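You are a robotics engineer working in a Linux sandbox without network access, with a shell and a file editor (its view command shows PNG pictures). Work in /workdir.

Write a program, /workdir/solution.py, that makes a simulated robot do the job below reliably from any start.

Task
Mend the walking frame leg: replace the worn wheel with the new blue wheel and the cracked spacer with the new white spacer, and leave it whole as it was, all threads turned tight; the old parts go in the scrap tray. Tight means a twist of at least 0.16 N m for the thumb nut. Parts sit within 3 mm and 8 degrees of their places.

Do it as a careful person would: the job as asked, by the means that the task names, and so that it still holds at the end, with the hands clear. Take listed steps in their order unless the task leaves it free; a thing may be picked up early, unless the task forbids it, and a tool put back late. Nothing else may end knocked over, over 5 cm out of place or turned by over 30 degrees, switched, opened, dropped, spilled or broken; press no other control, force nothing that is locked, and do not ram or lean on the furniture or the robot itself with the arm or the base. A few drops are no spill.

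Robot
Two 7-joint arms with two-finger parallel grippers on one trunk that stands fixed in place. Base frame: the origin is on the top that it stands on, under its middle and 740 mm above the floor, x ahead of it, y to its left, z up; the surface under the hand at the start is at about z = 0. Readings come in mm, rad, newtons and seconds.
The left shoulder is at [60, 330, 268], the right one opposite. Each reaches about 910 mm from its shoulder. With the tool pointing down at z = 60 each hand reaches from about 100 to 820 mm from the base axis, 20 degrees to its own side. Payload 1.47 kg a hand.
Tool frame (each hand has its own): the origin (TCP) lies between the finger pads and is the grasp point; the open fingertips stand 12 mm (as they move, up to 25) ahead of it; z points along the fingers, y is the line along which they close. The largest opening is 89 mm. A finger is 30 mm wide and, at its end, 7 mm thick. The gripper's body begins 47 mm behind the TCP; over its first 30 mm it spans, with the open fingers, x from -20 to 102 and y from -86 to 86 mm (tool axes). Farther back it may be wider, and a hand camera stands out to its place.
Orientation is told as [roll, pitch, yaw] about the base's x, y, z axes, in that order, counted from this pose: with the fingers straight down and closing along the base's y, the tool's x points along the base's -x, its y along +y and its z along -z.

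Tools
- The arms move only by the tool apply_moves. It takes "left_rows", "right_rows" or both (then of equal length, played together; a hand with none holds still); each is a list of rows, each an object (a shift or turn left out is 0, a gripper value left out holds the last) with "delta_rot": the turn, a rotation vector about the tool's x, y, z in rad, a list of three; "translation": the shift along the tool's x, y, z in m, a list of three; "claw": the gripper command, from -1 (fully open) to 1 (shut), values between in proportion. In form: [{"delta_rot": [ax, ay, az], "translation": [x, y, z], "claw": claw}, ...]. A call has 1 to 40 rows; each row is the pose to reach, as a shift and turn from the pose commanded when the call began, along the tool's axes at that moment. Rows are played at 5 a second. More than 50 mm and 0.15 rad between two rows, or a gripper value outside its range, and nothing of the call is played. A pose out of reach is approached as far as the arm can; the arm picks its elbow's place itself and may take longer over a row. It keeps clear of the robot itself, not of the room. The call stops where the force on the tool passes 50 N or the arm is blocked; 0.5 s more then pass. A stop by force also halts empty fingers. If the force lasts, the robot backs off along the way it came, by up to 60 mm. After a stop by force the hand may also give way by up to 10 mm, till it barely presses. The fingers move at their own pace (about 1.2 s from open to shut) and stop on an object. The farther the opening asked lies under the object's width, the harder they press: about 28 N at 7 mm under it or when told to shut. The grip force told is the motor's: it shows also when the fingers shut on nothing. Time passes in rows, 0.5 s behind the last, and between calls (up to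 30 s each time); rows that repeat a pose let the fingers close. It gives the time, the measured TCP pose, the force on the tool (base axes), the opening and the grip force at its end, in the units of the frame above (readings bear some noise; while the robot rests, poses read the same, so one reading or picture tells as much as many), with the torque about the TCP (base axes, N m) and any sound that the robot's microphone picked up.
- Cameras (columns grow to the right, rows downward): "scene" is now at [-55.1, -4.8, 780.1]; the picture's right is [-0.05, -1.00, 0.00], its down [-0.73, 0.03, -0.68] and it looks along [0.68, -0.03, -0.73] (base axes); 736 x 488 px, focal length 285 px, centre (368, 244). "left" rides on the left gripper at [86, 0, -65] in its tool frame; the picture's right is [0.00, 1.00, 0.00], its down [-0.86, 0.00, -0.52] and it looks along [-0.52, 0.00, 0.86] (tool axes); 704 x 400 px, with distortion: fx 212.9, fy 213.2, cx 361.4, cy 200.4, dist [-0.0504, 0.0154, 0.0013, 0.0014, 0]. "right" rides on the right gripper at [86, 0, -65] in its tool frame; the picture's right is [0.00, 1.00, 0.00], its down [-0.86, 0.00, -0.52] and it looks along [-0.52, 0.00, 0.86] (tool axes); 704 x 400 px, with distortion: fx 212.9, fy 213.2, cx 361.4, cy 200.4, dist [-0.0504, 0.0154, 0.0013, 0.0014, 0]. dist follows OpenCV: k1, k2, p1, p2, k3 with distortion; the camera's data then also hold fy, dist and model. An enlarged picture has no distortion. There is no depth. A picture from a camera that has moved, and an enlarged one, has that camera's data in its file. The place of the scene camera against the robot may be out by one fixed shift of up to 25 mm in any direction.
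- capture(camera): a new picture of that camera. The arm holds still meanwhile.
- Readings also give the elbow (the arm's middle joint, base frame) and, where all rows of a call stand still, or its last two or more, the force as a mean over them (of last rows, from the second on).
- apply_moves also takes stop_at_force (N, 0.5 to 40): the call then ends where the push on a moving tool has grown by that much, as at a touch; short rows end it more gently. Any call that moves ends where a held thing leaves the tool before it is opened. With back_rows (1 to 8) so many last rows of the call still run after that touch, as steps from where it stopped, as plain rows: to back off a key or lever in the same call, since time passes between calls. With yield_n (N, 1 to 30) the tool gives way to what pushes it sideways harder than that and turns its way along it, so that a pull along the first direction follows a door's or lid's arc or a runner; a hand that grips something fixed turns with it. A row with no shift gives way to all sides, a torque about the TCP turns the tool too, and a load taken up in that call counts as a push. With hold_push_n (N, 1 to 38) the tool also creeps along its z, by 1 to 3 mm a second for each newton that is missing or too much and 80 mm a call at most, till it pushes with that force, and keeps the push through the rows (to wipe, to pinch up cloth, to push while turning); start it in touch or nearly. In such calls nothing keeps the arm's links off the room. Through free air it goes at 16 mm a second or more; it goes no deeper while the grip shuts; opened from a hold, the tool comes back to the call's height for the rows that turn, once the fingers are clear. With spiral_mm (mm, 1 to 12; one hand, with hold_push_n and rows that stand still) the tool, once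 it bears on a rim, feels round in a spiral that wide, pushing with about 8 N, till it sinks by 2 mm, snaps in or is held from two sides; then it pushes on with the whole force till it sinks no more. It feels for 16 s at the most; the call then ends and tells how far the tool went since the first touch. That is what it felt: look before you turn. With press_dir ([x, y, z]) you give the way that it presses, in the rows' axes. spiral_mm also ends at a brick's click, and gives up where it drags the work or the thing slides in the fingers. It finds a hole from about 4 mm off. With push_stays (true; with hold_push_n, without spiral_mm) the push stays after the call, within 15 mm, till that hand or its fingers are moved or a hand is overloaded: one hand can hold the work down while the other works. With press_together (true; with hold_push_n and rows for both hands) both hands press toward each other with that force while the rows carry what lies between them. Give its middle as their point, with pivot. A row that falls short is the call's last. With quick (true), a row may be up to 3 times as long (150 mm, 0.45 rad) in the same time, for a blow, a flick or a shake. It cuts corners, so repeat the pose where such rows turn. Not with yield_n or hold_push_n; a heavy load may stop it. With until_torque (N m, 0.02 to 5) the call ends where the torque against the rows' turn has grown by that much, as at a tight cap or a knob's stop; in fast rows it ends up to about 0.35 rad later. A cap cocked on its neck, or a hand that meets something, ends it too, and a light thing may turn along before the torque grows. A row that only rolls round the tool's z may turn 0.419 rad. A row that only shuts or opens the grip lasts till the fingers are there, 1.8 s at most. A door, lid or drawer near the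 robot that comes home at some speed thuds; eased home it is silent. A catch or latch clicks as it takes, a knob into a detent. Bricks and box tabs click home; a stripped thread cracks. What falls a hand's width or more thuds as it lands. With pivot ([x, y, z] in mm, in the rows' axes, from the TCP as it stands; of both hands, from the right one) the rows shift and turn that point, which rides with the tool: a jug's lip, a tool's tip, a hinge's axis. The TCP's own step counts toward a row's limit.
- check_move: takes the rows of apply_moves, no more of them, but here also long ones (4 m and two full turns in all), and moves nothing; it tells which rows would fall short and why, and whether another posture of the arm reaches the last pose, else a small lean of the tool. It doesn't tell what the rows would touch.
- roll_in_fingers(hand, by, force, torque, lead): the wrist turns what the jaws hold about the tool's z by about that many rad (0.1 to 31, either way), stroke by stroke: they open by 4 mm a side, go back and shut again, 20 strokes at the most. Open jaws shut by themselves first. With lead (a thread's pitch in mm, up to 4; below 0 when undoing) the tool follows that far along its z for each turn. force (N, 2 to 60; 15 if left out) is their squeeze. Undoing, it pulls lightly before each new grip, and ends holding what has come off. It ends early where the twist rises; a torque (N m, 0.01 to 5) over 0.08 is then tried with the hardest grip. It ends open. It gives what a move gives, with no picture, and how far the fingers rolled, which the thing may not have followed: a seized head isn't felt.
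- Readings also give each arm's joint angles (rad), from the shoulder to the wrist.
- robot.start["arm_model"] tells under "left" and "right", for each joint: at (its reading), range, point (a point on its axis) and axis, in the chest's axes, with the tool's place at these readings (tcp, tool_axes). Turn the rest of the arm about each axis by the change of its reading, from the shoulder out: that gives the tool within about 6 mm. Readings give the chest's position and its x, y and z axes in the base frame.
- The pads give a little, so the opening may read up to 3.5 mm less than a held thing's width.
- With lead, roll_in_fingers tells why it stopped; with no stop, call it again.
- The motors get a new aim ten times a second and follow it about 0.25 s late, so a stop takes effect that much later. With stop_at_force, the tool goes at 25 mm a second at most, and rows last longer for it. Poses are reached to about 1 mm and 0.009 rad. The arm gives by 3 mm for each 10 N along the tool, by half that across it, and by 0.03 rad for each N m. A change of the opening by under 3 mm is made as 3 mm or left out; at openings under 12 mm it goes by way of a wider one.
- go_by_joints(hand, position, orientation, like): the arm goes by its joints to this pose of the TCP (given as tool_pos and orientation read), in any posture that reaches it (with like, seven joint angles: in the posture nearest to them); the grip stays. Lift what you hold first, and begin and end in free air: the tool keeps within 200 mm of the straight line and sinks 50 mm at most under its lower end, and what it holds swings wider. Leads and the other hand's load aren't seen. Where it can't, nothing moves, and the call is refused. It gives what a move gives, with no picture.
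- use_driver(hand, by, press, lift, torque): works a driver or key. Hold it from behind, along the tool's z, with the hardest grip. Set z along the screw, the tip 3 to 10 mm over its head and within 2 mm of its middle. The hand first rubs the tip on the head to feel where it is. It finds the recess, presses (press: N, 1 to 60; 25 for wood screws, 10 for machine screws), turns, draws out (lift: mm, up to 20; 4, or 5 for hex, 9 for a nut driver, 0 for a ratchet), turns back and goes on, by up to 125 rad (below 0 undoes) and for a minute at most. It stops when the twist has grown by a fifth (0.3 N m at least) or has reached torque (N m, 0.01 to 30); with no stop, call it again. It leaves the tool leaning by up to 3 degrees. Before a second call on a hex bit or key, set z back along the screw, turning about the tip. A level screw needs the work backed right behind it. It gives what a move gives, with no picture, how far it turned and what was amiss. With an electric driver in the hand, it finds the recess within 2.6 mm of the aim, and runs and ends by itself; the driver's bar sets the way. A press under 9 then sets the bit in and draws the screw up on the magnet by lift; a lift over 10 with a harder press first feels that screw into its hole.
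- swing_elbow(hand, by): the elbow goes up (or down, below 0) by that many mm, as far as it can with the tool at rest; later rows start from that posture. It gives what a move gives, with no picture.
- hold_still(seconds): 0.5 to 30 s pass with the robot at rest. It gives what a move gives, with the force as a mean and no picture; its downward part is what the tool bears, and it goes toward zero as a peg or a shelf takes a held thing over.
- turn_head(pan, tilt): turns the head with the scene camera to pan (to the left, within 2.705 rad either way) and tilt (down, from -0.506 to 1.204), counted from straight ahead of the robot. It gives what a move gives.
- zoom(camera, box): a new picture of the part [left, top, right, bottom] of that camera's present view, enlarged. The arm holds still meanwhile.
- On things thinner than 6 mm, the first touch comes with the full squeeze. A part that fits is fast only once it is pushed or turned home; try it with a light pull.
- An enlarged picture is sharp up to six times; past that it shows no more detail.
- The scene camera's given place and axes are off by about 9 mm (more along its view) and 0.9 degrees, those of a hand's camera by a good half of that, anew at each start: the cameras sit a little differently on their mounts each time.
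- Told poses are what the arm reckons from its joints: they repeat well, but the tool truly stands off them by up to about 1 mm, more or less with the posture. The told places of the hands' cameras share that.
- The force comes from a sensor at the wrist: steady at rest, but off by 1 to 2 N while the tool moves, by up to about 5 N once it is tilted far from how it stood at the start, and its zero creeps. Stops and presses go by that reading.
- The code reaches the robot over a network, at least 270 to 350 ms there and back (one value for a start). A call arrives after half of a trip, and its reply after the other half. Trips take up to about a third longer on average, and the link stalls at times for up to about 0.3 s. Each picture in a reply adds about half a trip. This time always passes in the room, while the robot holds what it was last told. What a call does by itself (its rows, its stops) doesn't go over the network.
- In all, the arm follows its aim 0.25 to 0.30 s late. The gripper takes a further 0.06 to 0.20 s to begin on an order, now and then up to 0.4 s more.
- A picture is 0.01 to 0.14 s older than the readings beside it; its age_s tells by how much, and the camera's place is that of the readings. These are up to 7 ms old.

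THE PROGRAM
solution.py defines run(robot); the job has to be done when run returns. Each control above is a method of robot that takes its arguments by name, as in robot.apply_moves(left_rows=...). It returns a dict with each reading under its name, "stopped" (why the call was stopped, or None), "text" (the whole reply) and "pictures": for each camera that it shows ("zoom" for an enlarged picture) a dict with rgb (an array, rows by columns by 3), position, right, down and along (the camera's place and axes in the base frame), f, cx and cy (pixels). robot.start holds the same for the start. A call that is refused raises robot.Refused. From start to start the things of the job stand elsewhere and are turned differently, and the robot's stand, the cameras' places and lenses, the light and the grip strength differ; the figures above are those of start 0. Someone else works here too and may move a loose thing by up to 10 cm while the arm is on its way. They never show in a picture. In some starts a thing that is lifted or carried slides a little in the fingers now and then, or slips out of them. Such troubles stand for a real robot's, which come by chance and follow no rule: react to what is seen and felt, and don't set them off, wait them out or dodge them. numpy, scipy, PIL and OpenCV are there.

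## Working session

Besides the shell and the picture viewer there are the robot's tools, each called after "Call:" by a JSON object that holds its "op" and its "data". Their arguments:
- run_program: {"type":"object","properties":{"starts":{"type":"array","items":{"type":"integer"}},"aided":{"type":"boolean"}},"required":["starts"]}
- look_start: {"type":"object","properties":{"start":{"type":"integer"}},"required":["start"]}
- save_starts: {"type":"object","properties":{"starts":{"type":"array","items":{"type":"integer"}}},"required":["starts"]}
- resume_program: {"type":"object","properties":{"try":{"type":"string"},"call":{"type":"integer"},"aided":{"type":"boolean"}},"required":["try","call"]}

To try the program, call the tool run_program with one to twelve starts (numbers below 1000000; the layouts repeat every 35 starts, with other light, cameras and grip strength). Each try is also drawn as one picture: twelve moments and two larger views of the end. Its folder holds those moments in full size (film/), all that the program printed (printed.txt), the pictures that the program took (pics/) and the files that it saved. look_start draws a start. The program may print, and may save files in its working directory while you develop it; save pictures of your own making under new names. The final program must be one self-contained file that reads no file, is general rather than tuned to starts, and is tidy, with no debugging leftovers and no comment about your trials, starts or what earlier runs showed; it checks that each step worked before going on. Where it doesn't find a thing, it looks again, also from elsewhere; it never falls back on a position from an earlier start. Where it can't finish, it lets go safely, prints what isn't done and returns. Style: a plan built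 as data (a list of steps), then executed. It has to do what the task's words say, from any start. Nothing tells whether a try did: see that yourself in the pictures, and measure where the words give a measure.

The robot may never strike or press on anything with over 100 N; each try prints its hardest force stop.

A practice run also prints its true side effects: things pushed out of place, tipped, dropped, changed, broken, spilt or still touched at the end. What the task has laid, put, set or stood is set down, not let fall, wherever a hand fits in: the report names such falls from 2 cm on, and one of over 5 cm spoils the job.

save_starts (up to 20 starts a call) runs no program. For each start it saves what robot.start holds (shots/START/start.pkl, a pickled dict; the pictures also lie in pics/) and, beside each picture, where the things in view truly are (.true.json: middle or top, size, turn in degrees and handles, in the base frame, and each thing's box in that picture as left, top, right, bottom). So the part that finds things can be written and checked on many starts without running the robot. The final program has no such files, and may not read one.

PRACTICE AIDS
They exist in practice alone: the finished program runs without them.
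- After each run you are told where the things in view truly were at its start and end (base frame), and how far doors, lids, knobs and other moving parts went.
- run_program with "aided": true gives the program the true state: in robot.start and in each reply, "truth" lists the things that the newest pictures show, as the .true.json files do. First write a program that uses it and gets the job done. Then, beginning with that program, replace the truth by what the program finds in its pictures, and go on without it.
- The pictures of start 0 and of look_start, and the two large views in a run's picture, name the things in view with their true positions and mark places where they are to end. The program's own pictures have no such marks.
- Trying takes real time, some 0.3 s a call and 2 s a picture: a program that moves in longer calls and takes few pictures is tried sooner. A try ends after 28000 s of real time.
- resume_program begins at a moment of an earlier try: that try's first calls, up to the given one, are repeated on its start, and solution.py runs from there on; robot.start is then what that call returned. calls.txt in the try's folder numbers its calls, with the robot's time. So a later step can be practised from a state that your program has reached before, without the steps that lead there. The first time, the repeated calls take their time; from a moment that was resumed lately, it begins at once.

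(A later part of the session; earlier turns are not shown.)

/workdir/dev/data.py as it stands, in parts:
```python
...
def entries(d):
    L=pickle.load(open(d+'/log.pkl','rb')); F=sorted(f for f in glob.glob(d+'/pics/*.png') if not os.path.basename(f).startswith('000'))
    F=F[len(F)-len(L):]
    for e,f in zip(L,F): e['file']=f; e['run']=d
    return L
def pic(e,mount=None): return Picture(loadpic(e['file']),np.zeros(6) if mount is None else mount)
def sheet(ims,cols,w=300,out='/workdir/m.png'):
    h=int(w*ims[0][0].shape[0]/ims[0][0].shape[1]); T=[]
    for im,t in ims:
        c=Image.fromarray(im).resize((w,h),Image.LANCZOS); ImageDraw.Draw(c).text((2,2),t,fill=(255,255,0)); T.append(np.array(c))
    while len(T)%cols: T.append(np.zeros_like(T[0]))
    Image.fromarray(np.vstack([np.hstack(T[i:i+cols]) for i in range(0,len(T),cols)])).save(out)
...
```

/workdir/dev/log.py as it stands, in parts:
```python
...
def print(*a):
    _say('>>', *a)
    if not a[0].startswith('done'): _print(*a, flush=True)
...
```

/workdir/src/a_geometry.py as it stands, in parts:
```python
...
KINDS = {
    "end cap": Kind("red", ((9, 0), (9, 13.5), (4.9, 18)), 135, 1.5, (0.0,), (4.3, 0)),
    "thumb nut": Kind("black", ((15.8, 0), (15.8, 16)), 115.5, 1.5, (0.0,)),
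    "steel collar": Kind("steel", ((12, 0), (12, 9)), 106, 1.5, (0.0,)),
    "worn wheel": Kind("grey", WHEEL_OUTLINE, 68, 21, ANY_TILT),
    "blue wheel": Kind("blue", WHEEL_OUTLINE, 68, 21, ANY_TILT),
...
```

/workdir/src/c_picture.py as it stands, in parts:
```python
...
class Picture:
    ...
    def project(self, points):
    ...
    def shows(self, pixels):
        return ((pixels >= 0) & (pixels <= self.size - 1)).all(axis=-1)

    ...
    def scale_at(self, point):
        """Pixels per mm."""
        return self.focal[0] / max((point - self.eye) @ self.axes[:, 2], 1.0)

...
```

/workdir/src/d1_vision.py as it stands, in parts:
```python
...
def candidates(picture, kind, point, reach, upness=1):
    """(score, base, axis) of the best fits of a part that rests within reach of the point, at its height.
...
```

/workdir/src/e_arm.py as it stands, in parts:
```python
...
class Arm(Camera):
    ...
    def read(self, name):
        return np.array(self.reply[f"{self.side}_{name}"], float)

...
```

```bash
cd /workdir && cut -c1-260 runs/025_start11/log.txt | head -120
```

```text
    #1 t1 l rise<look_round [357.1  160.8  419.7   -3.14  -0.  ] F [ 0.   0.  -0.3] Mz 0.01 gap 88.7 q237 [-0.42 -0.17 -2.55] el 25
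    #2 t5 l unfold<look_round [249.7  560.4  399.9    0.88  -0.  ] F [ 0.2  0.  -0.1] Mz 0.0 gap 88.7 q237 [-0.57 -0.02  0.02] el 4
    #3 t9 r unfold<look_round [ 250.   -560.3   399.8    -0.88   -0.  ] F [-0.1  0.3  0.3] Mz 0.01 gap 88.7 q237 [-0.57 -0.02  0.01] el 4
        find_tray (array([ 742.95, -239.95,    0.  ]), np.float64(94.71708550756422)) {'name': 'scrap tray', 'top': [691.0, -234.0, 4.0], 'size': [224.0, 154.0], 'yaw': 95.0}
    #7 t15 r unfold<call_out [477.8  -73.3  370.5    0.55   0.  ] F [ 0.   0.  -0.1] Mz 0.01 gap 88.7 q237 [0.06 0.17 0.01] el 2
    #8 t17 r go<travel [577.9  -10.5  292.4    0.56  -0.  ] F [-0.2  0.   0.3] Mz 0.01 gap 88.7 q237 [0.49 0.17 0.04] el 13
    #10 t22 r go<travel [535.1   -7.4  291.5    1.85  -0.  ] F [ 0.2 -0.1  0. ] Mz 0.02 gap 88.7 q237 [ 0.36  0.38 -1.17] el 24
    #12 t24 r go<travel [537.6  -11.4  206.4    1.85  -0.  ] F [-0.1 -0.2  0.5] Mz 0.0 gap 88.7 q237 [ 0.39  0.36 -1.17] el 28
    #14 t27 r go<travel [538.1  -11.9  206.9    0.56  -0.  ] F [0.1 0.  0. ] Mz 0.02 gap 88.7 q237 [0.37 0.19 0.08] el 14
    #16 t31 r go<travel [535.7  -10.   207.1   -0.75  -0.  ] F [ 0.  -0.4 -0.2] Mz 0.01 gap 88.7 q237 [0.36 0.02 1.35] el 1
    #18 t34 r go<travel [537.4   -6.6  291.8   -0.75   0.  ] F [ 0.1 -0.3 -0.4] Mz 0.01 gap 88.7 q237 [0.35 0.02 1.35] el 1
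        solve_mount end cap 6 [ 0.95 -3.01  5.12] [-0.31  0.06  0.09] [538.46  -9.43 135.  ] 2.7 ('true', [540.0, -10.0, 144.0], 'tilt', 0)
        find_tray (array([ 703.4 , -233.06,    0.  ]), np.float64(95.97043068441289)) {'name': 'scrap tray', 'top': [691.0, -234.0, 4.0], 'size': [224.0, 154.0], 'yaw': 95.0}
    >> done: look over the bench
    #20 t39 r go<travel [485.2  -42.9  327.2    1.76   0.  ] F [ 0.1 -0.1 -0.2] Mz 0.02 gap 88.7 q237 [ 0.12  0.26 -1.15] el 6
    #21 t42 r go<travel [467.8  -57.5  340.2    2.69  -0.  ] F [-0.1  0.   0. ] Mz 0.01 gap 88.7 q237 [ 0.05  0.29 -2.09] el 3
        find_part #22 blue wheel [538.  -9.   0.] 135 [(0.15, [469.7, 118.3, 19.0], 1)] ('true', [498.0, 145.0, 19.0], 'tilt', 0)
        find_part #23 blue wheel [538.  -9.   0.] 135 [(0.2, [511.4, 119.0, 19.0], 1), (0.15, [469.8, 118.3, 19.0], 1)] ('true', [498.0, 145.0, 19.0], 'tilt', 0)
        find_part #24 blue wheel [298.  -9.   0.] 135 [] ('true', [498.0, 145.0, 19.0], 'tilt', 0)
        find_part #25 blue wheel [ 538. -249.    0.] 135 [] ('true', [498.0, 145.0, 19.0], 'tilt', 0)
        find_part #26 blue wheel [538. 231.   0.] 135 [(0.66, [494.4, 145.9, 19.0], 1), (0.19, [510.5, 118.1, 19.0], 1)] ('true', [498.0, 145.0, 19.0], 'tilt', 0)
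    >> done: find the blue wheel
    #27 t47 r go<travel [466.6  -57.3  340.6    2.69  -0.  ] F [-0.1 -0.1 -0.3] Mz 0.02 gap 88.7 q237 [ 0.04  0.29 -2.09] el 3
        find_part #28 white spacer [538.  -9.   0.] 135 [(0.45, [534.9, 70.1, 12.0], 0), (0.38, [546.9, 99.1, 12.0], 0)] ('true', [742.0, 214.0, 8.0], 'tilt', 0)
        find_part #29 white spacer [538.  -9.   0.] 135 [(0.47, [534.6, 70.0, 12.0], 0), (0.41, [539.9, 72.3, 12.0], 0)] ('true', [742.0, 214.0, 8.0], 'tilt', 0)
        find_part #30 white spacer [298.  -9.   0.] 135 [] ('true', [742.0, 214.0, 8.0], 'tilt', 0)
        find_part #31 white spacer [ 538. -249.    0.] 135 [(0.38, [614.4, -352.0, 12.0], 0), (0.28, [547.1, -134.2, 12.0], 0)] ('true', [742.0, 214.0, 8.0], 'tilt', 0)
        find_part #32 white spacer [538. 231.   0.] 135 [(0.44, [429.6, 172.9, 12.0], 0), (0.38, [546.7, 99.0, 12.0], 0)] ('true', [742.0, 214.0, 8.0], 'tilt', 0)
        find_part #33 white spacer [778.  -9.   0.] 135 [] ('true', [742.0, 214.0, 8.0], 'tilt', 0)
        find_part #34 white spacer [ 298. -249.    0.] 135 [] ('true', [742.0, 214.0, 8.0], 'tilt', 0)
        find_part #35 white spacer [ 778. -249.    0.] 135 [(0.21, [906.4, -159.7, 12.0], 0), (0.2, [910.6, -161.0, 12.0], 0)] ('true', [742.0, 214.0, 8.0], 'tilt', 0)
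        find_part #36 white spacer [778. 231.   0.] 135 [(0.58, [738.3, 217.5, 8.0], 1), (0.46, [747.7, 224.7, 12.0], 0)] ('true', [742.0, 214.0, 8.0], 'tilt', 0)
    >> done: find the white spacer
        choose_transfer end cap Transfer(side='right', take=array([538.46,  -9.43, 161.8 ,   0.59,   0.  ]), put=array([613.46,  90.57,  26.8 ,   0.65,   0.  ]), place='bench', spot=array([613.46,  90.57,   0.  ]), cost=np.float64(55.40445430323643))
    #37 t86 r go<travel [539.4   -8.6  194.1    0.59  -0.  ] F [-0.1 -0.2  0.1] Mz 0.01 gap 40.1 q237 [0.39 0.13 0.03] el 10
    #38 t88 r grip<take [538.   -9.9 182.5   0.6  -0. ] F [-0.1 -0.3  0.1] Mz 0.0 gap 40.1 q237 [0.39 0.13 0.03] el 10
    #39 t90 r grip<take [538.7   -9.4  162.     0.59  -0.  ] F [-0.1 -0.2  0. ] Mz 0.01 gap 40.1 q237 [0.41 0.13 0.04] el 11
    #40 t92 r open_to<grip [539.    -9.9  162.     0.59  -0.  ] F [ 0.9 -1.6  0.1] Mz 0.01 gap 17.7 q237 [0.41 0.13 0.04] el 11
    #41 t93 r strain<pull_off [539.    -9.9  162.     0.59  -0.  ] F [ 2.5 -1.4 -4.2] Mz 0.01 gap 17.7 q237 [0.41 0.13 0.04] el 11
    #42 t94 r strain<pull_off [539.    -9.9  162.     0.59   0.  ] F [ 4.  -0.3 -7.3] Mz 0.01 gap 17.7 q237 [0.41 0.13 0.04] el 11
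    #43 t96 r strain<pull_off [539.1   -9.8  162.     0.59   0.  ] F [  4.2   0.7 -11.3] Mz -0.02 gap 17.7 q237 [0.42 0.13 0.04] el 11
    #44 t97 r strain<pull_off [540.    -7.5  172.7    0.59  -0.  ] F [-0.1 -0.2  0. ] Mz 0.0 gap 17.7 q237 [0.41 0.13 0.04] el 11 heard: pop
    #45 t98 r strain<pull_off [540.5   -8.2  172.5    0.59  -0.  ] F [-0.4 -0.2 -0.2] Mz 0.0 gap 17.7 q237 [0.41 0.13 0.04] el 11
    #46 t100 r rise<take [540.1   -8.5  194.3    0.59  -0.  ] F [-0.1 -0.2 -0.3] Mz 0.02 gap 17.7 q237 [0.39 0.13 0.04] el 10
    #47 t103 r go<travel [615.1   89.9   74.4    0.65  -0.  ] F [ 0.  -0.2  0.2] Mz 0.0 gap 17.7 q237 [0.99 0.13 0.05] el 10
    #48 t106 r feel_down<set_down [614.4   89.6   37.5    0.65   0.01] F [-0.2 -0.3  0. ] Mz 0.02 gap 17.7 q237 [1.05 0.12 0.05] el 11
    #49 t108 r feel_down<set_down [614.9   90.5   27.7    0.65   0.  ] F [ 0.  -0.1  0.5] Mz 0.01 gap 17.7 q237 [1.07 0.12 0.05] el 11 stopped in row 8 (right hand): the force on the tool changed by as much as was asked; the commanded pose now l
    #50 t110 r open_to<let_go [614.9   90.5   27.6    0.65   0.01] F [-0.2 -0.2  0.1] Mz 0.02 gap 39.5 q237 [1.07 0.12 0.05] el 11
    #51 t112 r rise<let_go [614.4   90.2   75.7    0.65   0.  ] F [-0.3 -0.2 -0.2] Mz 0.01 gap 39.5 q237 [1.   0.13 0.05] el 11
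        find_part #52 end cap [615.  90.   0.] 20 [(0.69, [613.9, 90.5, 9.0], 1), (0.53, [616.1, 92.1, 9.0], -1)] ('true', [616.0, 90.0, 9.0], 'tilt', 0)
    >> done: pull off the end cap
        choose_transfer thumb nut Transfer(side='right', take=array([538.46,  -9.43, 142.3 ,   0.59,   0.  ]), put=array([363.46, 265.57,  26.8 ,   0.5 ,   0.  ]), place='bench', spot=array([363.46, 265.57,   0.  ]), cost=np.float64(42.06756828913067))
    #53 t116 r go<travel [537.9   -9.8  193.1    0.59  -0.  ] F [-0.2 -0.2  0. ] Mz 0.01 gap 53.6 q237 [0.38 0.14 0.04] el 11
    #54 t119 r grip<take [539.2 -10.5 161.4   0.6   0. ] F [-0.4  0.   0. ] Mz 0.01 gap 53.6 q237 [0.42 0.14 0.04] el 12
    #55 t121 r grip<take [538.3   -8.5  142.1    0.59  -0.  ] F [-0.1 -0.1  0. ] Mz 0.01 gap 53.6 q237 [0.44 0.14 0.05] el 13
    #56 t122 r settle<grip [538.9   -9.9  142.6    0.59  -0.  ] F [-0.1 -0.2  0.1] Mz 0.01 gap 53.6 q237 [0.43 0.14 0.04] el 13
    #57 t124 r open_to<grip [538.9  -10.   142.6    0.59  -0.  ] F [ 0.  -0.6  0.3] Mz 0.01 gap 31.9 q237 [0.43 0.14 0.04] el 13
    #58 t199 r screw_off<take [539.3   -9.5  145.2    3.91   0.  ] F [-0.1 -0.4 -0.3] Mz 0.02 gap 48.1 q237 [ 0.56  0.77 -3.04] el 81 fingers rolled: -15.9 strokes: 7
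    #59 t263 r screw_off<take [539.5   -9.9  148.1    3.92   0.01] F [-0.1 -0.1 -0.4] Mz 0.02 gap 48.1 q237 [ 0.56  0.78 -3.05] el 82 fingers rolled: -12.566 strokes: 5
    #60 t310 r screw_off<take [539.4   -9.6  155.2    3.93   0.01] F [-0.3 -0.3 -0.2] Mz 0.01 gap 31.9 q237 [ 0.55  0.79 -3.07] el 83 fingers rolled: -9.425 strokes: 4 stopped: it has come off its thread and is still held
    #61 t312 r rise<take [539.5   -9.6  193.7    3.93   0.01] F [-0.4 -0.2 -0.4] Mz 0.02 gap 31.9 q237 [ 0.52  0.85 -3.07] el 81
    #62 t317 r go<travel [418.8  180.5  181.2    1.55  -0.  ] F [-0.3 -0.4 -0.1] Mz 0.01 gap 31.9 q237 [ 0.61  0.45 -0.44] el 43
    #63 t321 r go<travel [361.9  265.5   74.5    0.51   0.01] F [ 0.  -0.4  0.4] Mz 0.01 gap 31.9 q237 [0.87 0.24 0.7 ] el 27
    #64 t323 r feel_down<set_down [362.   265.8   38.7    0.51   0.01] F [-0.2 -0.2 -0.1] Mz 0.02 gap 31.9 q237 [0.93 0.23 0.7 ] el 27
    #65 t326 r feel_down<set_down [362.1  266.4   26.6    0.51   0.01] F [-0.1  0.   0.5] Mz 0.01 gap 31.9 q237 [0.95 0.23 0.7 ] el 27 stopped in row 9 (right hand): the force on the tool changed by as much as was asked; the commanded pose now l
    #66 t327 r open_to<let_go [362.1  266.3   26.6    0.51   0.01] F [-0.2 -0.2  0. ] Mz 0.01 gap 54.0 q237 [0.95 0.23 0.7 ] el 27
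    #67 t329 r rise<let_go [361.5  265.9   75.2    0.51   0.01] F [-0.4 -0.2 -0.1] Mz 0.01 gap 54.0 q237 [0.87 0.24 0.69] el 27
        find_part #68 thumb nut [362. 266.   0.] 20 [(0.62, [361.3, 265.8, 8.0], 1), (0.3, [366.4, 268.0, 15.8], 0)] ('true', [363.0, 266.0, 8.0], 'tilt', 0)
    >> done: unscrew the thumb nut
        choose_transfer steel collar Transfer(side='left', take=array([538.46,  -9.43, 132.8 ,  -0.62,   0.  ]), put=array([688.46, 140.57,  26.8 ,  -0.69,   0.  ]), place='bench', spot=array([688.46, 140.57,   0.  ]), cost=np.float64(67.55946049012633))
    #69 t334 r go<park [280.8 107.2 370.2   1.1  -0. ] F [-0.7 -0.3  0. ] Mz 0.01 gap 54.0 q237 [0.05 0.39 0.02] el 4
    #70 t337 r unfold<park [ 249.6  -560.3   399.6    -0.88    0.  ] F [-0.2 -0.5 -0.4] Mz 0.02 gap 54.0 q237 [-0.56 -0.02  0.01] el 4
    #71 t340 l unfold<call_out [460.4   47.3  370.2   -0.62   0.  ] F [-0.1  0.3 -0.4] Mz 0.01 gap 88.7 q237 [0.06 0.15 0.  ] el 2
    #72 t345 l go<travel [361.   263.8  155.8   -0.21  -0.  ] F [-0.2  0.1 -0.4] Mz 0.01 gap 88.7 q237 [-0.47 -0.04  0.02] el 4
    #74 t348 l go<travel [355.1  268.4  156.7    1.09   0.  ] F [-0.2  0.  -0.3] Mz 0.0 gap 88.7 q237 [-0.51  0.2   1.2 ] el 29
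    #76 t351 l go<travel [355.2  268.5   72.1    1.09   0.  ] F [-0.1  0.  -0.4] Mz 0.0 gap 88.7 q237 [-0.27  0.24  1.21] el 18
    #78 t354 l go<travel [355.   268.6   71.9   -0.21  -0.  ] F [-0.1  0.  -0.5] Mz 0.0 gap 88.7 q237 [-0.27  0.03 -0.02] el 2
    #80 t358 l go<travel [355.   268.4   71.7   -1.51   0.  ] F [ 0.   0.1 -0.3] Mz 0.01 gap 88.7 q237 [-0.27 -0.17 -1.24] el 12
    #82 t360 l go<travel [354.4  268.4  157.5   -1.51  -0.  ] F [ 0.  -0.1 -0.1] Mz 0.0 gap 88.7 q237 [-0.5  -0.15 -1.24] el 21
    #84 t363 l go<travel [495.2 146.  156.6  -0.4  -0. ] F [-0.2  0.  -0.3] Mz 0.01 gap 88.7 q237 [0.09 0.05 0.  ] el 1
    #86 t367 l go<travel [494.1 145.9 157.3   0.9  -0. ] F [ 0.   0.2 -0.2] Mz 0.0 gap 88.7 q237 [0.09 0.01 1.31] el 0
    #88 t369 l go<travel [495.  146.2  72.    0.9  -0. ] F [-0.2  0.  -0.3] Mz 0.01 gap 88.7 q237 [0.25 0.01 1.3 ] el 0
    #90 t374 l go<travel [493.5 145.8  72.2  -0.4   0. ] F [-0.2  0.2  0.1] Mz 0.01 gap 88.7 q237 [0.25 0.13 0.04] el 9
    #92 t379 l go<travel [494.4 145.6  71.5  -1.7   0. ] F [-0.1  0.1  0. ] Mz 0.0 gap 88.7 q237 [ 0.26  0.26 -1.23] el 18
    #94 t381 l go<travel [494.6 146.  157.9  -1.7   0. ] F [-0.1  0.2 -0.3] Mz 0.01 gap 88.7 q237 [ 0.09  0.28 -1.28] el 7
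    #96 t385 l go<travel [738.   217.7  155.5   -0.16   0.01] F [-0.4  0.1  0. ] Mz 0.0 gap 88.7 q237 [ 0.9  -0.07 -0.01] el 5
    #98 t389 l go<travel [734.9  217.7  157.8    1.13   0.  ] F [-0.3  0.2 -0.2] Mz 0.02 gap 88.7 q237 [ 0.87 -0.27  1.21] el 22
    #100 t391 l go<travel [736.5  208.7   71.9    1.13  -0.  ] F [-0.2  0.2 -0.2] Mz 0.01 gap 88.7 q237 [ 0.97 -0.25  1.21] el 24
    #102 t394 l go<travel [737.1  210.4   71.8   -0.16  -0.01] F [-0.1  0.  -0.2] Mz 0.0 gap 88.7 q237 [ 0.94 -0.02  0.01] el 2
    #104 t398 l go<travel [737.4  208.7   72.5   -1.47  -0.  ] F [-0.3  0.1 -0.5] Mz 0.01 gap 88.7 q237 [ 0.97  0.21 -1.21] el 20
    #106 t400 l go<travel [736.9  208.   155.5   -1.47  -0.  ] F [ 0.1  0.1 -1. ] Mz 0.01 gap 88.7 q237 [ 0.91  0.22 -1.22] el 16
    >>   the left camera could not be calibrated
    #108 t402 l open_to<recover [736.7  209.1  156.6   -1.46  -0.  ] F [-0.1  0.1 -0.5] Mz 0.01 gap 88.7 q237 [ 0.9   0.22 -1.22] el 17
        choose_transfer steel collar Transfer(side='left', take=array([538.46,  -9.43, 132.8 ,  -0.62,   0.  ]), put=array([688.46, 140.57,  26.8 ,  -0.69,   0.  ]), place='bench', spot=array([688.46, 140.57,   0.  ]), cost=np.float64(26.640583523446427))
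    #109 t407 l go<travel [355.  267.6 155.6  -0.2  -0. ] F [-0.1  0.2 -0.4] Mz 0.01 gap 88.7 q237 [-0.5   0.19 -0.07] el 26
    #111 t410 l go<travel [356.   268.4  158.2    1.09   0.01] F [-0.4 -0.2 -0.6] Mz 0.01 gap 88.7 q237 [-0.54  0.41  1.08] el 62
    #113 t413 l go<travel [356.9  268.8   71.4    1.09   0.  ] F [-0.1  0.1 -0.2] Mz 0.0 gap 88.7 q237 [-0.28  0.49  1.12] el 38
    #115 t416 l go<travel [355.6  268.5   72.2   -0.21  -0.  ] F [-0.1  0.1 -0.3] Mz 0.01 gap 88.7 q237 [-0.27  0.27 -0.09] el 20
    #117 t419 l go<travel [355.9  268.2   72.3   -1.51  -0.01] F [-0.1  0.2 -0.4] Mz 0.03 gap 88.7 q237 [-0.26  0.04 -1.32] el 3
    #119 t422 l go<travel [356.6  268.4  157.3   -1.5    0.01] F [ 0.   0.4 -0.5] Mz 0.0 gap 88.7 q237 [-0.49  0.04 -1.31] el 5
    #121 t425 l go<travel [495.4 146.  155.7  -0.4   0. ] F [-0.1  0.  -0.1] Mz 0.01 gap 88.7 q237 [0.1  0.26 0.03] el 7
    #123 t429 l go<travel [494.2 146.2 157.4   0.9   0. ] F [-0.1  0.2 -0.2] Mz 0.02 gap 88.7 q237 [0.09 0.2  1.32] el 4
    #125 t431 l go<travel [494.1 146.4  71.6   0.9   0. ] F [-0.4  0.  -0.3] Mz 0.01 gap 88.7 q237 [0.25 0.18 1.35] el 12
    #127 t436 l go<travel [494.8  145.8   72.2   -0.4    0.01] F [ 0.   0.1 -0.2] Mz 0.0 gap 88.7 q237 [0.26 0.3  0.1 ] el 20
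    #129 t440 l go<travel [494.5 145.4  72.6  -1.7  -0. ] F [ 0.   0.  -0.1] Mz 0.01 gap 88.7 q237 [ 0.28  0.48 -1.15] el 37
    #131 t443 l go<travel [493.1 146.1 156.4  -1.7  -0. ] F [-0.1  0.3 -0.5] Mz 0.0 gap 88.7 q237 [ 0.1   0.53 -1.25] el 13
    #133 t447 l go<travel [742.1  220.8  156.8   -0.16   0.  ] F [ 0.   0.5 -0.5] Mz 0.0 gap 88.7 q237 [0.92 0.15 0.04] el 12
    #135 t450 l go<travel [735.1  216.3  157.1    1.14  -0.  ] F [ 0.1  0.2 -0.1] Mz 0.0 gap 88.7 q237 [ 0.87 -0.07  1.29] el 5
    #137 t453 l go<travel [737.   210.4   71.6    1.14  -0.  ] F [-0.3  0.1 -0.7] Mz 0.02 gap 88.7 q237 [ 0.95 -0.07  1.29] el 6
    #139 t456 l go<travel [738.3  209.4   73.    -0.16   0.  ] F [0.1 0.  0. ] Mz 0.03 gap 88.7 q237 [0.96 0.16 0.08] el 15
    #141 t460 l go<travel [737.3  208.7   71.7   -1.46  -0.  ] F [ 0.   0.1 -0.3] Mz 0.01 gap 88.7 q237 [ 0.99  0.37 -1.14] el 37
    #143 t462 l go<travel [738.   209.3  157.4   -1.45   0.  ] F [-0.3  1.1  0.3] Mz 0.02 gap 88.7 q237 [ 0.92  0.38 -1.15] el 28
    >>   the left camera could not be calibrated
    #145 t464 l open_to<recover [737.7  209.6  156.4   -1.45   0.01] F [-0.3  0.2 -0.3] Mz 0.01 gap 88.7 q237 [ 0.92  0.38 -1.15] el 28
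        choose_transfer steel collar Transfer(side='left', take=array([538.46,  -9.43, 132.8 ,  -0.62,   0.  ]), put=array([688.46, 140.57,  26.8 ,  -0.69,   0.  ]), place='bench', spot=array([688.46, 140.57,   0.  ]), cost=np.float64(26.640583523446427))
    #146 t469 l go<travel [356.1  269.7  157.6   -0.21  -0.  ] F [-0.3  0.5 -0.7] Mz 0.01 gap 88.7 q237 [-0.54  0.41 -0.21] el 61
    #148 t472 l go<travel [356.   268.4  157.1    1.09   0.  ] F [-0.2  0.4 -0.3] Mz 0.02 gap 88.7 q237 [-0.61  0.65  0.94] el 109
    #150 t476 l go<travel [540.2  230.1  369.    -0.21   0.  ] F [-0.1  0.  -0.6] Mz 0.02 gap 88.7 q237 [0.07 0.61 0.03] el 9
    #151 t478 l unfold<travel [539.8 230.1 369.7  -0.2   0. ] F [-0.3  0.  -0.3] Mz 0.01 gap 88.7 q237 [0.06 0.22 0.01] el 2
    #152 t482 l go<travel [358.4 260.4  71.6   1.1   0. ] F [-0.5  0.3 -0.4] Mz 0.01 gap 88.7 q237 [-0.26  0.34  1.21] el 23
```

```bash
cd /workdir && cat > t.py <<'EOF'
exec(open('dev/data.py').read())
L=entries('runs/025_start11')
ims=[]
for e in L:
    if e['cam']=='left' and e['n']<108:
        p=pic(e); name=e['part']; k=KINDS[name]; b=e['parts'][name][1]
        f=candidates(p,k,b,20)
        t=e['truth'].get(name)
        print(e['n'],name,b,[(round(s,2),bb.round(1).tolist()) for s,bb,a in f], t and t['centre'])
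        ims.append((p.rgb,str(e['n'])))
sheet(ims,6,300)
EOF
python3 t.py
```

```text
73 thumb nut [361.28 265.77   0.  ] [(np.float64(0.54), [355.0, 268.5, 0.0]), (np.float64(0.27), [348.4, 270.1, 0.0]), (np.float64(0.14), [346.4, 262.6, 0.0]), (np.float64(0.13), [357.3, 279.6, 0.0])] [363.0, 266.0, 8.0]
75 thumb nut [354.94 268.43   0.  ] [(np.float64(0.39), [358.7, 260.6, 0.0]), (np.float64(0.16), [354.0, 251.4, 0.0]), (np.float64(0.17), [365.1, 265.8, 0.0]), (np.float64(0.14), [367.8, 262.4, 0.0])] [363.0, 266.0, 8.0]
77 thumb nut [354.94 268.43   0.  ] [(np.float64(0.32), [360.5, 263.5, 0.0]), (np.float64(0.19), [359.6, 271.2, 0.0]), (np.float64(0.18), [366.5, 269.1, 0.0]), (np.float64(0.21), [355.2, 253.7, 0.0])] [363.0, 266.0, 8.0]
79 thumb nut [354.94 268.43   0.  ] [(np.float64(0.33), [359.4, 267.1, 0.0]), (np.float64(0.15), [367.2, 265.6, 0.0]), (np.float64(0.22), [348.2, 270.1, 0.0]), (np.float64(0.09), [361.2, 276.8, 0.0])] [363.0, 266.0, 8.0]
81 thumb nut [354.94 268.43   0.  ] [(np.float64(0.31), [362.0, 269.2, 0.0]), (np.float64(0.13), [354.7, 264.9, 0.0]), (np.float64(0.07), [370.0, 269.5, 0.0]), (np.float64(0.09), [368.1, 278.7, 0.0])] [363.0, 266.0, 8.0]
83 thumb nut [354.94 268.43   0.  ] [(np.float64(0.41), [363.0, 273.4, 0.0]), (np.float64(0.15), [369.3, 271.3, 0.0]), (np.float64(0.11), [354.3, 266.5, 0.0]), (np.float64(0.13), [351.4, 276.4, 0.0])] [363.0, 266.0, 8.0]
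85 blue wheel [494.38 145.86   0.  ] [(np.float64(0.35), [488.9, 148.7, 0.0])] [498.0, 145.0, 19.0]
87 blue wheel [494.38 145.86   0.  ] [(np.float64(0.37), [494.5, 141.6, 0.0]), (np.float64(0.13), [479.5, 165.9, 0.0])] [498.0, 145.0, 19.0]
89 blue wheel [494.38 145.86   0.  ] [(np.float64(0.36), [494.3, 143.6, 0.0]), (np.float64(0.16), [475.4, 132.8, 0.0]), (np.float64(0.13), [481.6, 168.4, 0.0]), (np.float64(0.09), [517.3, 164.9, 0.0])] [498.0, 145.0, 19.0]
91 blue wheel [494.38 145.86   0.  ] [(np.float64(0.32), [495.0, 146.5, 0.0])] [498.0, 145.0, 19.0]
93 blue wheel [494.38 145.86   0.  ] [(np.float64(0.35), [498.3, 147.3, 0.0]), (np.float64(0.12), [474.4, 148.7, 0.0])] [498.0, 145.0, 19.0]
95 blue wheel [494.38 145.86   0.  ] [(np.float64(0.37), [497.0, 151.4, 0.0]), (np.float64(0.13), [475.0, 163.1, 0.0]), (np.float64(0.17), [518.7, 130.1, 0.0])] [498.0, 145.0, 19.0]
97 white spacer [738.33 217.47   0.  ] [(np.float64(0.59), [734.5, 216.9, 0.0]), (np.float64(0.08), [757.9, 196.7, 0.0]), (np.float64(0.06), [759.0, 203.1, 0.0]), (np.float64(0.06), [759.1, 227.7, 0.0])] [742.0, 214.0, 8.0]
99 white spacer [734.52 216.94   0.  ] [(np.float64(0.45), [737.0, 209.2, 0.0]), (np.float64(0.13), [729.8, 208.1, 0.0]), (np.float64(0.1), [744.6, 210.4, 0.0]), (np.float64(0.11), [716.1, 218.8, 0.0])] [742.0, 214.0, 8.0]
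101 white spacer [737.02 209.22   0.  ] [(np.float64(0.33), [739.4, 211.0, 0.0]), (np.float64(0.11), [731.7, 212.7, 0.0]), (np.float64(0.1), [758.3, 198.5, 0.0]), (np.float64(0.11), [716.8, 219.3, 0.0])] [742.0, 214.0, 8.0]
103 white spacer [737.02 209.22   0.  ] [(np.float64(0.35), [738.4, 215.4, 0.0]), (np.float64(0.09), [730.0, 193.8, 0.0]), (np.float64(0.1), [724.3, 218.8, 0.0]), (np.float64(0.06), [722.6, 194.6, 0.0])] [742.0, 214.0, 8.0]
105 white spacer [737.02 209.22   0.  ] [(np.float64(0.34), [742.2, 218.2, 0.0]), (np.float64(0.11), [718.0, 216.7, 0.0]), (np.float64(0.07), [718.1, 202.9, 0.0]), (np.float64(0.05), [719.4, 194.5, 0.0])] [742.0, 214.0, 8.0]
107 white spacer [737.02 209.22   0.  ] [(np.float64(0.47), [740.9, 221.7, 0.0]), (np.float64(0.12), [717.5, 221.7, 0.0]), (np.float64(0.05), [735.8, 190.0, 0.0]), (np.float64(0.07), [720.7, 209.7, 0.0])] [742.0, 214.0, 8.0]
```

View /workdir/m.png

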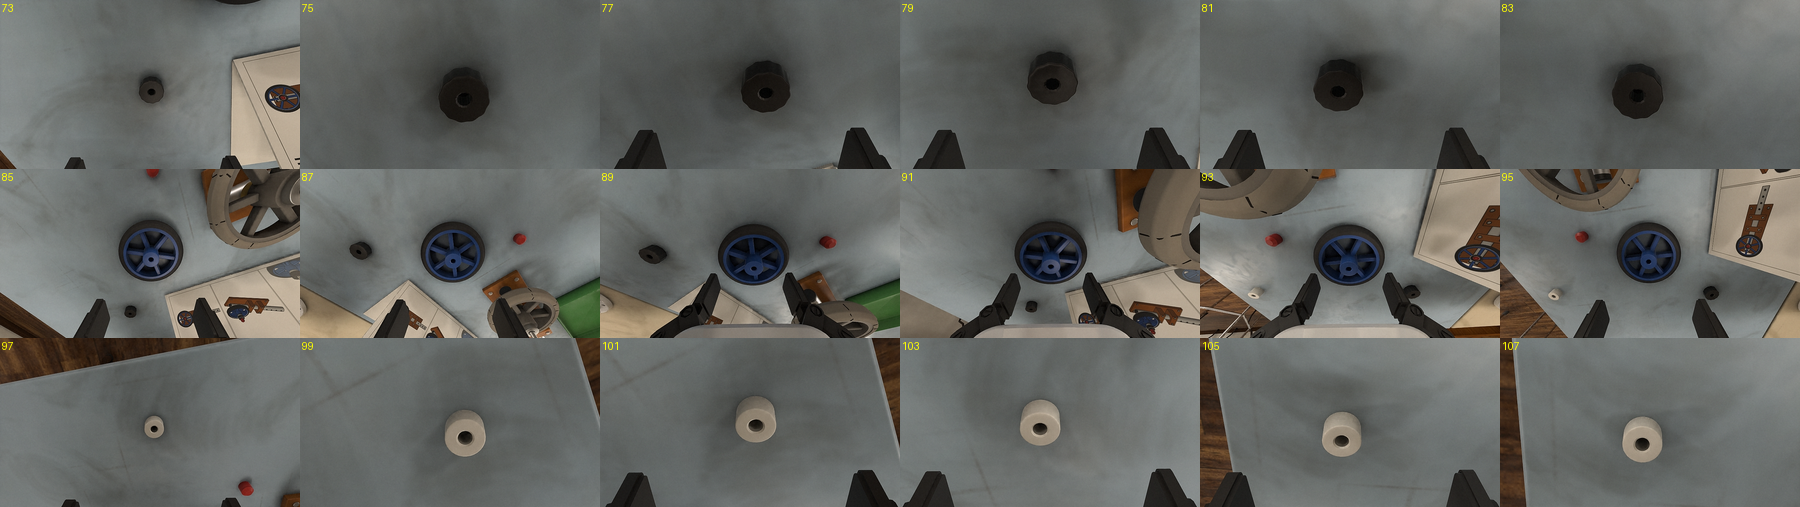

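```bash
cd /workdir && grep -n ">>\|heard\|left the tool" runs/025_start4/log.txt | cut -c1-220 | head -30; echo; grep -n ">>\|left the tool" runs/025_start16/log.txt | cut -c1-220 | head -40
```

```text
14:    >> done: look over the bench
22:    >> done: find the blue wheel
37:    >> done: find the white spacer
46:    #48 t111 r strain<pull_off [540.1   -7.6  171.6    0.59  -0.  ] F [0.5 0.1 0.1] Mz 0.0 gap 17.6 q237 [0.41 0.07 0.02] el 5 heard: pop
55:    >> done: pull off the end cap
72:    >> done: unscrew the thumb nut
95:    #104 t417 l go<travel [688.5  115.9   74.3   -0.52  -0.01] F [-0.1 -0.1  0. ] Mz 0.0 gap 0.0 q237 [ 0.84  0.14 -0.14] el 16 stopped in row 17 (left hand): the held thing left the tool; the commanded pose is now th
96:    >>   the steel collar slipped out of the fingers
109:    >>   the steel collar is not as it was
130:    >>   the steel collar is not as it was
133:    >> done: lift off the steel collar
148:    >> done: put the worn wheel in the scrap tray
164:    >> done: put the cracked spacer in the scrap tray
184:    >> done: fit the white spacer
205:    >> done: fit the blue wheel
213:    >>   the steel collar is not as it was
231:    >>   the steel collar is not as it was
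236:    >>   no hand can take the fallen steel collar
238:    >>   no hand can take the fallen steel collar
240:    >>   no hand can take the fallen steel collar
242:    >>   no hand can take the fallen steel collar
244:    >>   no hand can take the fallen steel collar
246:    >>   no hand can take the fallen steel collar
250:    >> not done: refit the steel collar; screw the thumb nut on tight; press the end cap on; take the hands clear
251:    >> real s 1149

15:    >> done: look over the bench
23:    >> done: find the blue wheel
26:    >> done: find the white spacer
38:    #40 t77 r go<travel [591.3   65.   117.7    1.23  -0.  ] F [-0.6  0.1  0.3] Mz 0.01 gap 0.0 q237 [ 0.78  0.12 -0.55] el 13 heard: thud stopped in row 14 (right hand): the held thing left the tool; the commanded po
39:    >>   the end cap slipped out of the fingers
62:    >> done: pull off the end cap
78:    >> done: unscrew the thumb nut
85:    #82 t444 r go<travel [490.5  214.8  128.6    0.49   0.  ] F [-0.4 -0.5 -0.5] Mz -0.01 gap 0.0 q237 [0.96 0.2  0.47] el 15 heard: thud stopped in row 17 (right hand): the held thing left the tool; the commanded pos
86:    >>   the steel collar slipped out of the fingers
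91:    >> done: lift off the steel collar
106:    >> done: put the worn wheel in the scrap tray
122:    >> done: put the cracked spacer in the scrap tray
139:    >> done: fit the white spacer
157:    >> done: fit the blue wheel
176:    >> done: refit the steel collar
206:    >> done: screw the thumb nut on tight
211:    >>   the end cap is not as it was
292:    >>   the end cap is not as it was
368:    >>   the end cap is nowhere to be seen
449:    >>   the end cap is not as it was
492:    >>   the end cap is not as it was
501:    >>   the end cap is not as it was
578:    >>   the end cap is nowhere to be seen
659:    >>   the end cap is not as it was
664:    >> not done: press the end cap on; take the hands clear
665:    >> real s 6073
```

```bash
cd /workdir && sed -n 95,133p runs/025_start4/log.txt | cut -c1-200 | grep -v "^    #"; echo; sed -n '38,62p;206,215p' runs/025_start16/log.txt | cut -c1-200 | grep -v "^    #"; cat > t.py <<'EOF'
exec(open('dev/data.py').read())
ims=[]
for run,name in (('runs/025_start4','steel collar'),('runs/025_start16','end cap')):
    L=entries(run); c=0
    for e in L:
        t=e['truth'].get(name)
        if t and t['tilt']>30:
            p=pic(e,e.get('mount',e['head'])); q=np.array(t['centre'],float); px=p.project(q)
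            if p.shows(px) and p.scale_at(q)>1.2 and c<12:
                c+=1; r=int(30*p.scale_at(q))
                im=Image.fromarray(p.rgb).transform((300,300),Image.EXTENT,(px[0]-r,px[1]-r,px[0]+r,px[1]+r),Image.BICUBIC)
                ims.append((np.array(im),f"{e['n']} {e['cam']} {p.scale_at(q):.1f}"))
                if c==1: print(t)
sheet(ims,6,250)
EOF
python3 t.py
```

```text
    >>   the steel collar slipped out of the fingers
        find_on_axle #108 steel collar 0.09 [538.21  -9.44 144.44] None
        find_part #109 steel collar [688. 116.   0.] 135 [(0.35, [689.6, 110.4, 12.0], 0), (0.35, [578.1, 114.8, 12.0], 0)] ('true', [690.0, 109.0, 11.0], 'tilt', 90)
        find_part #110 steel collar [539.  -9.  89.] 62.5 [(0.5, [493.6, -60.5, 101.0], 0), (0.5, [493.6, -70.6, 101.0], 0)] None
        find_part #111 steel collar [572. 254.  21.] 62.5 [(0.57, [533.2, 216.0, 33.0], 0), (0.56, [515.4, 256.2, 33.0], 0)] None
        choose_righting steel collar Transfer(side='left', take=array([524.09, 206.41,  51.97,  -2.33,   0.52]), put=array([691.48, 130.24,  26.26,  -1.73,  -0.78]), place='bench', spot=array([689.16,
        find_part #114 steel collar [533. 216.  21.] 20 [(0.16, [533.3, 204.2, 33.0], 0), (0.1, [534.1, 217.7, 25.5], 1)] None
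        find_part #115 steel collar [533. 216.  21.] 80 [] ('true', [690.0, 109.0, 11.0], 'tilt', 90)
    >>   the steel collar is not as it was
        find_on_axle #120 steel collar 0.14 [540.34  -9.23 142.  ] None
        find_part #121 steel collar [533. 216.   0.] 135 [(0.49, [505.7, 253.9, 12.0], 0), (0.48, [508.3, 235.8, 12.0], 0)] ('true', [690.0, 109.0, 11.0], 'tilt', 90)
        find_part #122 steel collar [539.  -9.  89.] 62.5 [(0.48, [494.7, -62.2, 101.0], 0), (0.48, [494.7, -69.1, 101.0], 0)] None
        find_part #123 steel collar [572. 254.  21.] 62.5 [(0.55, [520.7, 235.9, 33.0], 0), (0.52, [570.3, 311.6, 33.0], 0)] None
        choose_righting steel collar Transfer(side='right', take=array([509.46, 231.27,  51.49,   3.53,   0.26]), put=array([735.92,  29.02,  27.04,   1.3 ,  -0.9 ]), place='bench', spot=array([739.16
        find_part #129 steel collar [521. 236.  21.] 20 [] None
        find_part #130 steel collar [521. 236.  21.] 80 [(0.46, [511.6, 277.4, 33.0], 0), (0.43, [556.1, 312.4, 33.0], 0)] ('true', [690.0, 109.0, 11.0], 'tilt', 90)
        find_part #131 steel collar [514. 279.  19.] 20 [(0.45, [516.3, 282.1, 30.7], 0), (0.43, [511.2, 277.6, 30.7], 0)] None
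        find_part #132 steel collar [519. 285.  15.] 20 [(0.43, [518.8, 284.6, 27.2], 0), (0.42, [507.7, 286.6, 27.2], 0)] None
        find_part #133 steel collar [526. 291.   0.] 20 [(0.45, [523.8, 302.0, 12.0], 0)] None
        find_part #134 steel collar [524. 302.   0.] 20 [(0.46, [521.6, 299.7, 12.0], 0), (0.31, [513.3, 292.1, 12.0], 0)] None
    >>   the steel collar is not as it was
    >> done: lift off the steel collar

    >>   the end cap slipped out of the fingers
        find_on_axle #43 end cap 0.0 [590.69 -61.21 137.19] ('true', [736.0, -201.0, 10.0], 'tilt', 135)
        find_part #44 end cap [591.  65.   0.] 135 [] ('true', [736.0, -201.0, 10.0], 'tilt', 135)
        find_part #45 end cap [591. -60.  89.] 62.5 [] ('true', [736.0, -201.0, 10.0], 'tilt', 135)
        find_part #46 end cap [636. 218.  21.] 62.5 [] ('true', [736.0, -201.0, 10.0], 'tilt', 135)
        find_part #47 end cap [ 584. -140.   13.] 117.0 [] ('true', [736.0, -201.0, 10.0], 'tilt', 135)
        find_part #48 end cap [ 581. -180.   58.] 48.0 [] ('true', [736.0, -201.0, 10.0], 'tilt', 135)
        find_part #49 end cap [591. 180.   0.] 135 [] ('true', [736.0, -201.0, 10.0], 'tilt', 135)
        find_part #50 end cap [591. -60.   0.] 135 [] ('true', [736.0, -201.0, 10.0], 'tilt', 135)
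        find_part #51 end cap [831. 180.   0.] 135 [] ('true', [736.0, -201.0, 10.0], 'tilt', 135)
        find_part #52 end cap [351. 180.   0.] 135 [] ('true', [736.0, -201.0, 10.0], 'tilt', 135)
        find_part #53 end cap [831. -60.   0.] 135 [(0.3, [736.5, -198.2, 9.0], -1), (0.29, [737.3, -198.8, 9.0], 1)] ('true', [736.0, -201.0, 10.0], 'tilt', 135)
        find_part #54 end cap [351. -60.   0.] 135 [] ('true', [736.0, -201.0, 10.0], 'tilt', 135)
        find_part #55 end cap [591. 420.   0.] 135 [] ('true', [736.0, -201.0, 10.0], 'tilt', 135)
        find_part #56 end cap [ 591. -300.    0.] 135 [] ('true', [736.0, -201.0, 10.0], 'tilt', 135)
        find_part #57 end cap [831. 420.   0.] 135 [] ('true', [736.0, -201.0, 10.0], 'tilt', 135)
        find_part #58 end cap [ 831. -300.    0.] 135 [(0.45, [742.3, -201.2, 9.0], 0), (0.33, [736.2, -197.6, 9.0], -1)] ('true', [736.0, -201.0, 10.0], 'tilt', 135)
        find_part #59 end cap [ 351. -300.    0.] 135 [] ('true', [736.0, -201.0, 10.0], 'tilt', 135)
        find_part #60 end cap [ 591. -540.    0.] 135 [] ('true', [736.0, -201.0, 10.0], 'tilt', 135)
        find_part #61 end cap [ 831. -540.    0.] 135 [] ('true', [736.0, -201.0, 10.0], 'tilt', 135)
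        find_part #62 end cap [ 351. -540.    0.] 135 [] ('true', [736.0, -201.0, 10.0], 'tilt', 135)
    >> done: pull off the end cap
    >> done: screw the thumb nut on tight
        choose_righting end cap Transfer(side='right', take=array([ 747.23, -200.2 ,   27.  ,    0.2 ,    0.  ]), put=array([ 784.86, -122.06,   26.29,    1.09,   -1.05]), place='bench', spot=array([ 
        find_part #191 end cap [ 742. -201.    0.] 20 [(0.38, [736.7, -201.7, 9.0], 0), (0.29, [743.9, -202.4, 9.0], 0)] ('true', [736.0, -201.0, 10.0], 'tilt', 135)
        find_part #192 end cap [ 742. -201.    0.] 80 [(0.32, [739.7, -198.2, 9.0], -1), (0.3, [736.6, -202.0, 9.0], 1)] ('true', [736.0, -201.0, 10.0], 'tilt', 135)
    >>   the end cap is not as it was
        find_on_axle #196 end cap 0.0 [591.42 -60.9  140.5 ] ('true', [736.0, -201.0, 10.0], 'tilt', 135)
{'name': 'steel collar', 'centre': [690.0, 109.0, 11.0], 'size': [24.0, 24.0, 9.0], 'yaw': 14.0, 'tilt': 90, 'foot_top_z': [-5.0, 27.0]}
{'name': 'end cap', 'centre': [736.0, -201.0, 10.0], 'size': [18.0, 18.0, 18.0], 'yaw': 93.0, 'tilt': 135, 'foot_top_z': [-4.0, 24.0]}
```

View /workdir/m.png

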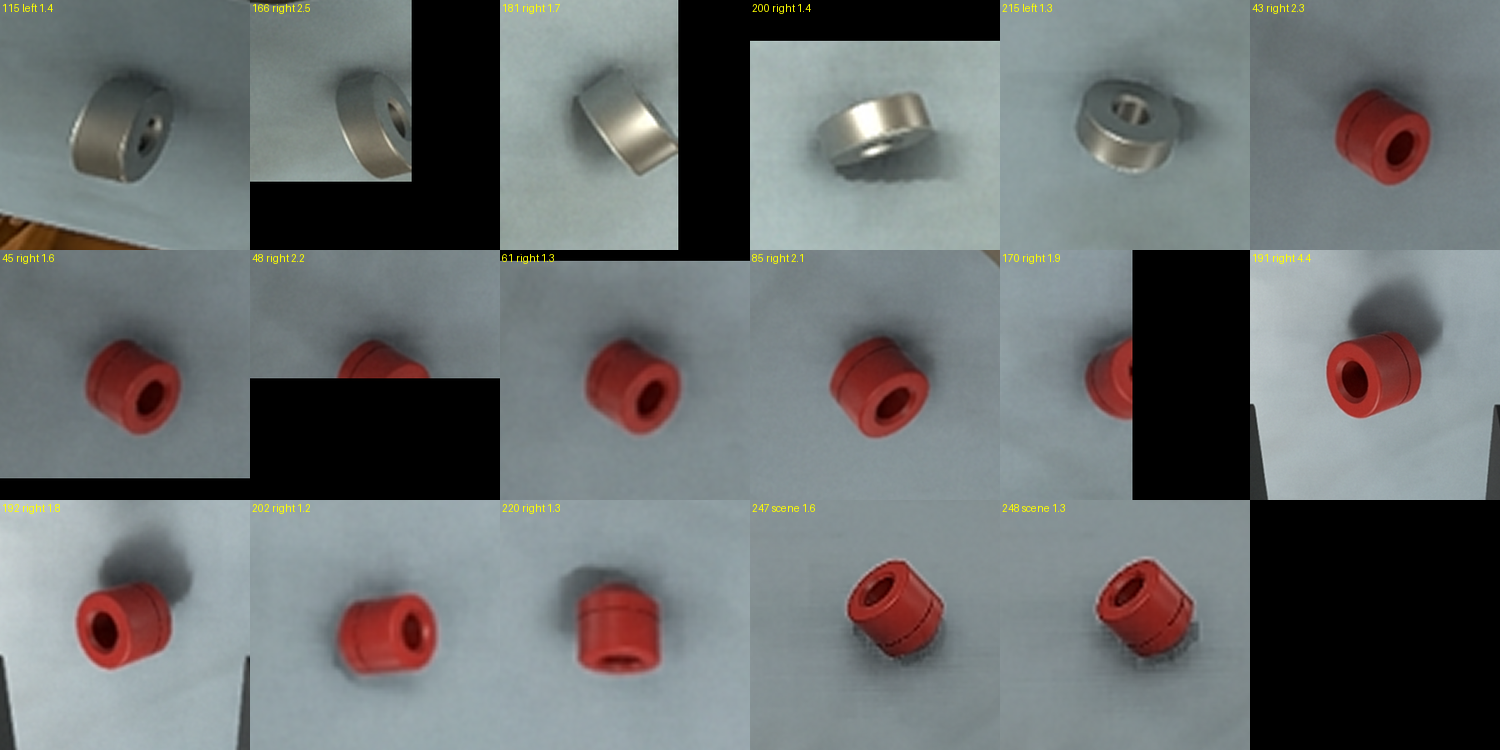

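```bash
cd /workdir && nproc && grep -v "^    #\|find_part" runs/025_start13/log.txt | cut -c1-330 | head -24; grep -n "unfold" runs/025_start13/log.txt | cut -c1-120 | head
```

```text
2
        find_tray (array([ 819.21, -140.47,    0.  ]), np.float64(69.29208334863395)) {'name': 'scrap tray', 'top': [765.0, -146.0, 4.0], 'size': [224.0, 154.0], 'yaw': 68.0}
        solve_mount end cap 6 [-4.94  1.62  3.73] [-0.27 -0.41 -0.2 ] [640.81 190.13 135.  ] 2.9 ('true', [640.0, 190.0, 144.0], 'tilt', 0)
        find_tray (array([ 777.4, -145.6,    0. ]), np.float64(68.03873817178527)) {'name': 'scrap tray', 'top': [765.0, -146.0, 4.0], 'size': [224.0, 154.0], 'yaw': 68.0}
    >> done: look over the bench
    >> done: find the blue wheel
    >> done: find the white spacer
        choose_transfer end cap Transfer(side='left', take=array([640.81, 190.13, 161.8 ,  -0.24,   0.  ]), put=array([665.81, 390.13,  26.8 ,  -0.3 ,   0.  ]), place='bench', spot=array([665.81, 390.13,   0.  ]), cost=np.float64(27.150622410359333))
    >> done: pull off the end cap
        choose_transfer thumb nut Transfer(side='left', take=array([640.81, 190.13, 142.3 ,  -0.24,   0.  ]), put=array([665.81, 490.13,  26.8 ,  -0.14,   0.  ]), place='bench', spot=array([665.81, 490.13,   0.  ]), cost=np.float64(36.408993762505105))
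    >> done: unscrew the thumb nut
        choose_transfer steel collar Transfer(side='left', take=array([640.81, 190.13, 132.8 ,  -0.24,   0.  ]), put=array([565.81, 490.13,  26.8 ,  -0.29,   0.  ]), place='bench', spot=array([565.81, 490.13,   0.  ]), cost=np.float64(52.542215854521345))
    >> done: lift off the steel collar
        find_tray (array([ 766.3 , -147.16,    0.  ]), np.float64(68.7549354156988)) {'name': 'scrap tray', 'top': [765.0, -146.0, 4.0], 'size': [224.0, 154.0], 'yaw': 68.0}
        choose_transfer worn wheel Transfer(side='right', take=array([634.66, 188.02, 118.41,   0.33,  -0.52]), put=array([ 752.45, -183.08,   54.41,    1.22,   -0.52]), place='tray', spot=array([ 754.71, -176.98,    4.  ]), cost=np.float64(110.79147299984365))
    >>   the right camera could not be calibrated
    >>   the right camera could not be calibrated
    >>   the right camera could not be calibrated
    >>   the right camera could not be calibrated
    >>   the right camera could not be calibrated
    >>   the right camera could not be calibrated
    >>   the right camera could not be calibrated
    >>   the right camera could not be calibrated
    >> not done: put the worn wheel in the scrap tray; put the cracked spacer in the scrap tray; fit the white spacer; fit the blue wheel; refit the steel collar; screw the thumb nut on tight; press the end cap on; take the hands clear
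    >> real s 558
2:    #2 t5 l unfold<look_round [250.1  560.6  399.9    0.88   0.  ] F [ 0.1 -0.1  0.2] Mz -0.01 gap 88.8 q237 [-0.56 -0
4:    #4 t10 r unfold<look_round [ 249.9  -560.1   400.     -0.88   -0.01] F [0.1 0.2 0.1] Mz 0.0 gap 88.8 q237 [-0.57 -
6:    #8 t16 l unfold<call_out [541.2 234.4 369.8  -0.2  -0. ] F [0.1 0.3 0. ] Mz -0.01 gap 88.8 q237 [0.05 0.1  0.  ] e
76:    #72 t350 l unfold<park [249.3  559.5  399.6    0.88  -0.  ] F [-0.3 -0.3 -0.1] Mz -0.01 gap 88.8 q237 [-0.57 -0.0
77:    #73 t354 r unfold<call_out [425.7   -4.1  369.7    0.73  -0.  ] F [ 0.  -0.4 -0.3] Mz -0.01 gap 88.8 q237 [0.05 0
95:    #83 t368 r unfold<park [ 249.9  -559.8   400.1    -0.88   -0.  ] F [-0.2 -0.5  0.3] Mz -0.01 gap 88.8 q237 [-0.57
```

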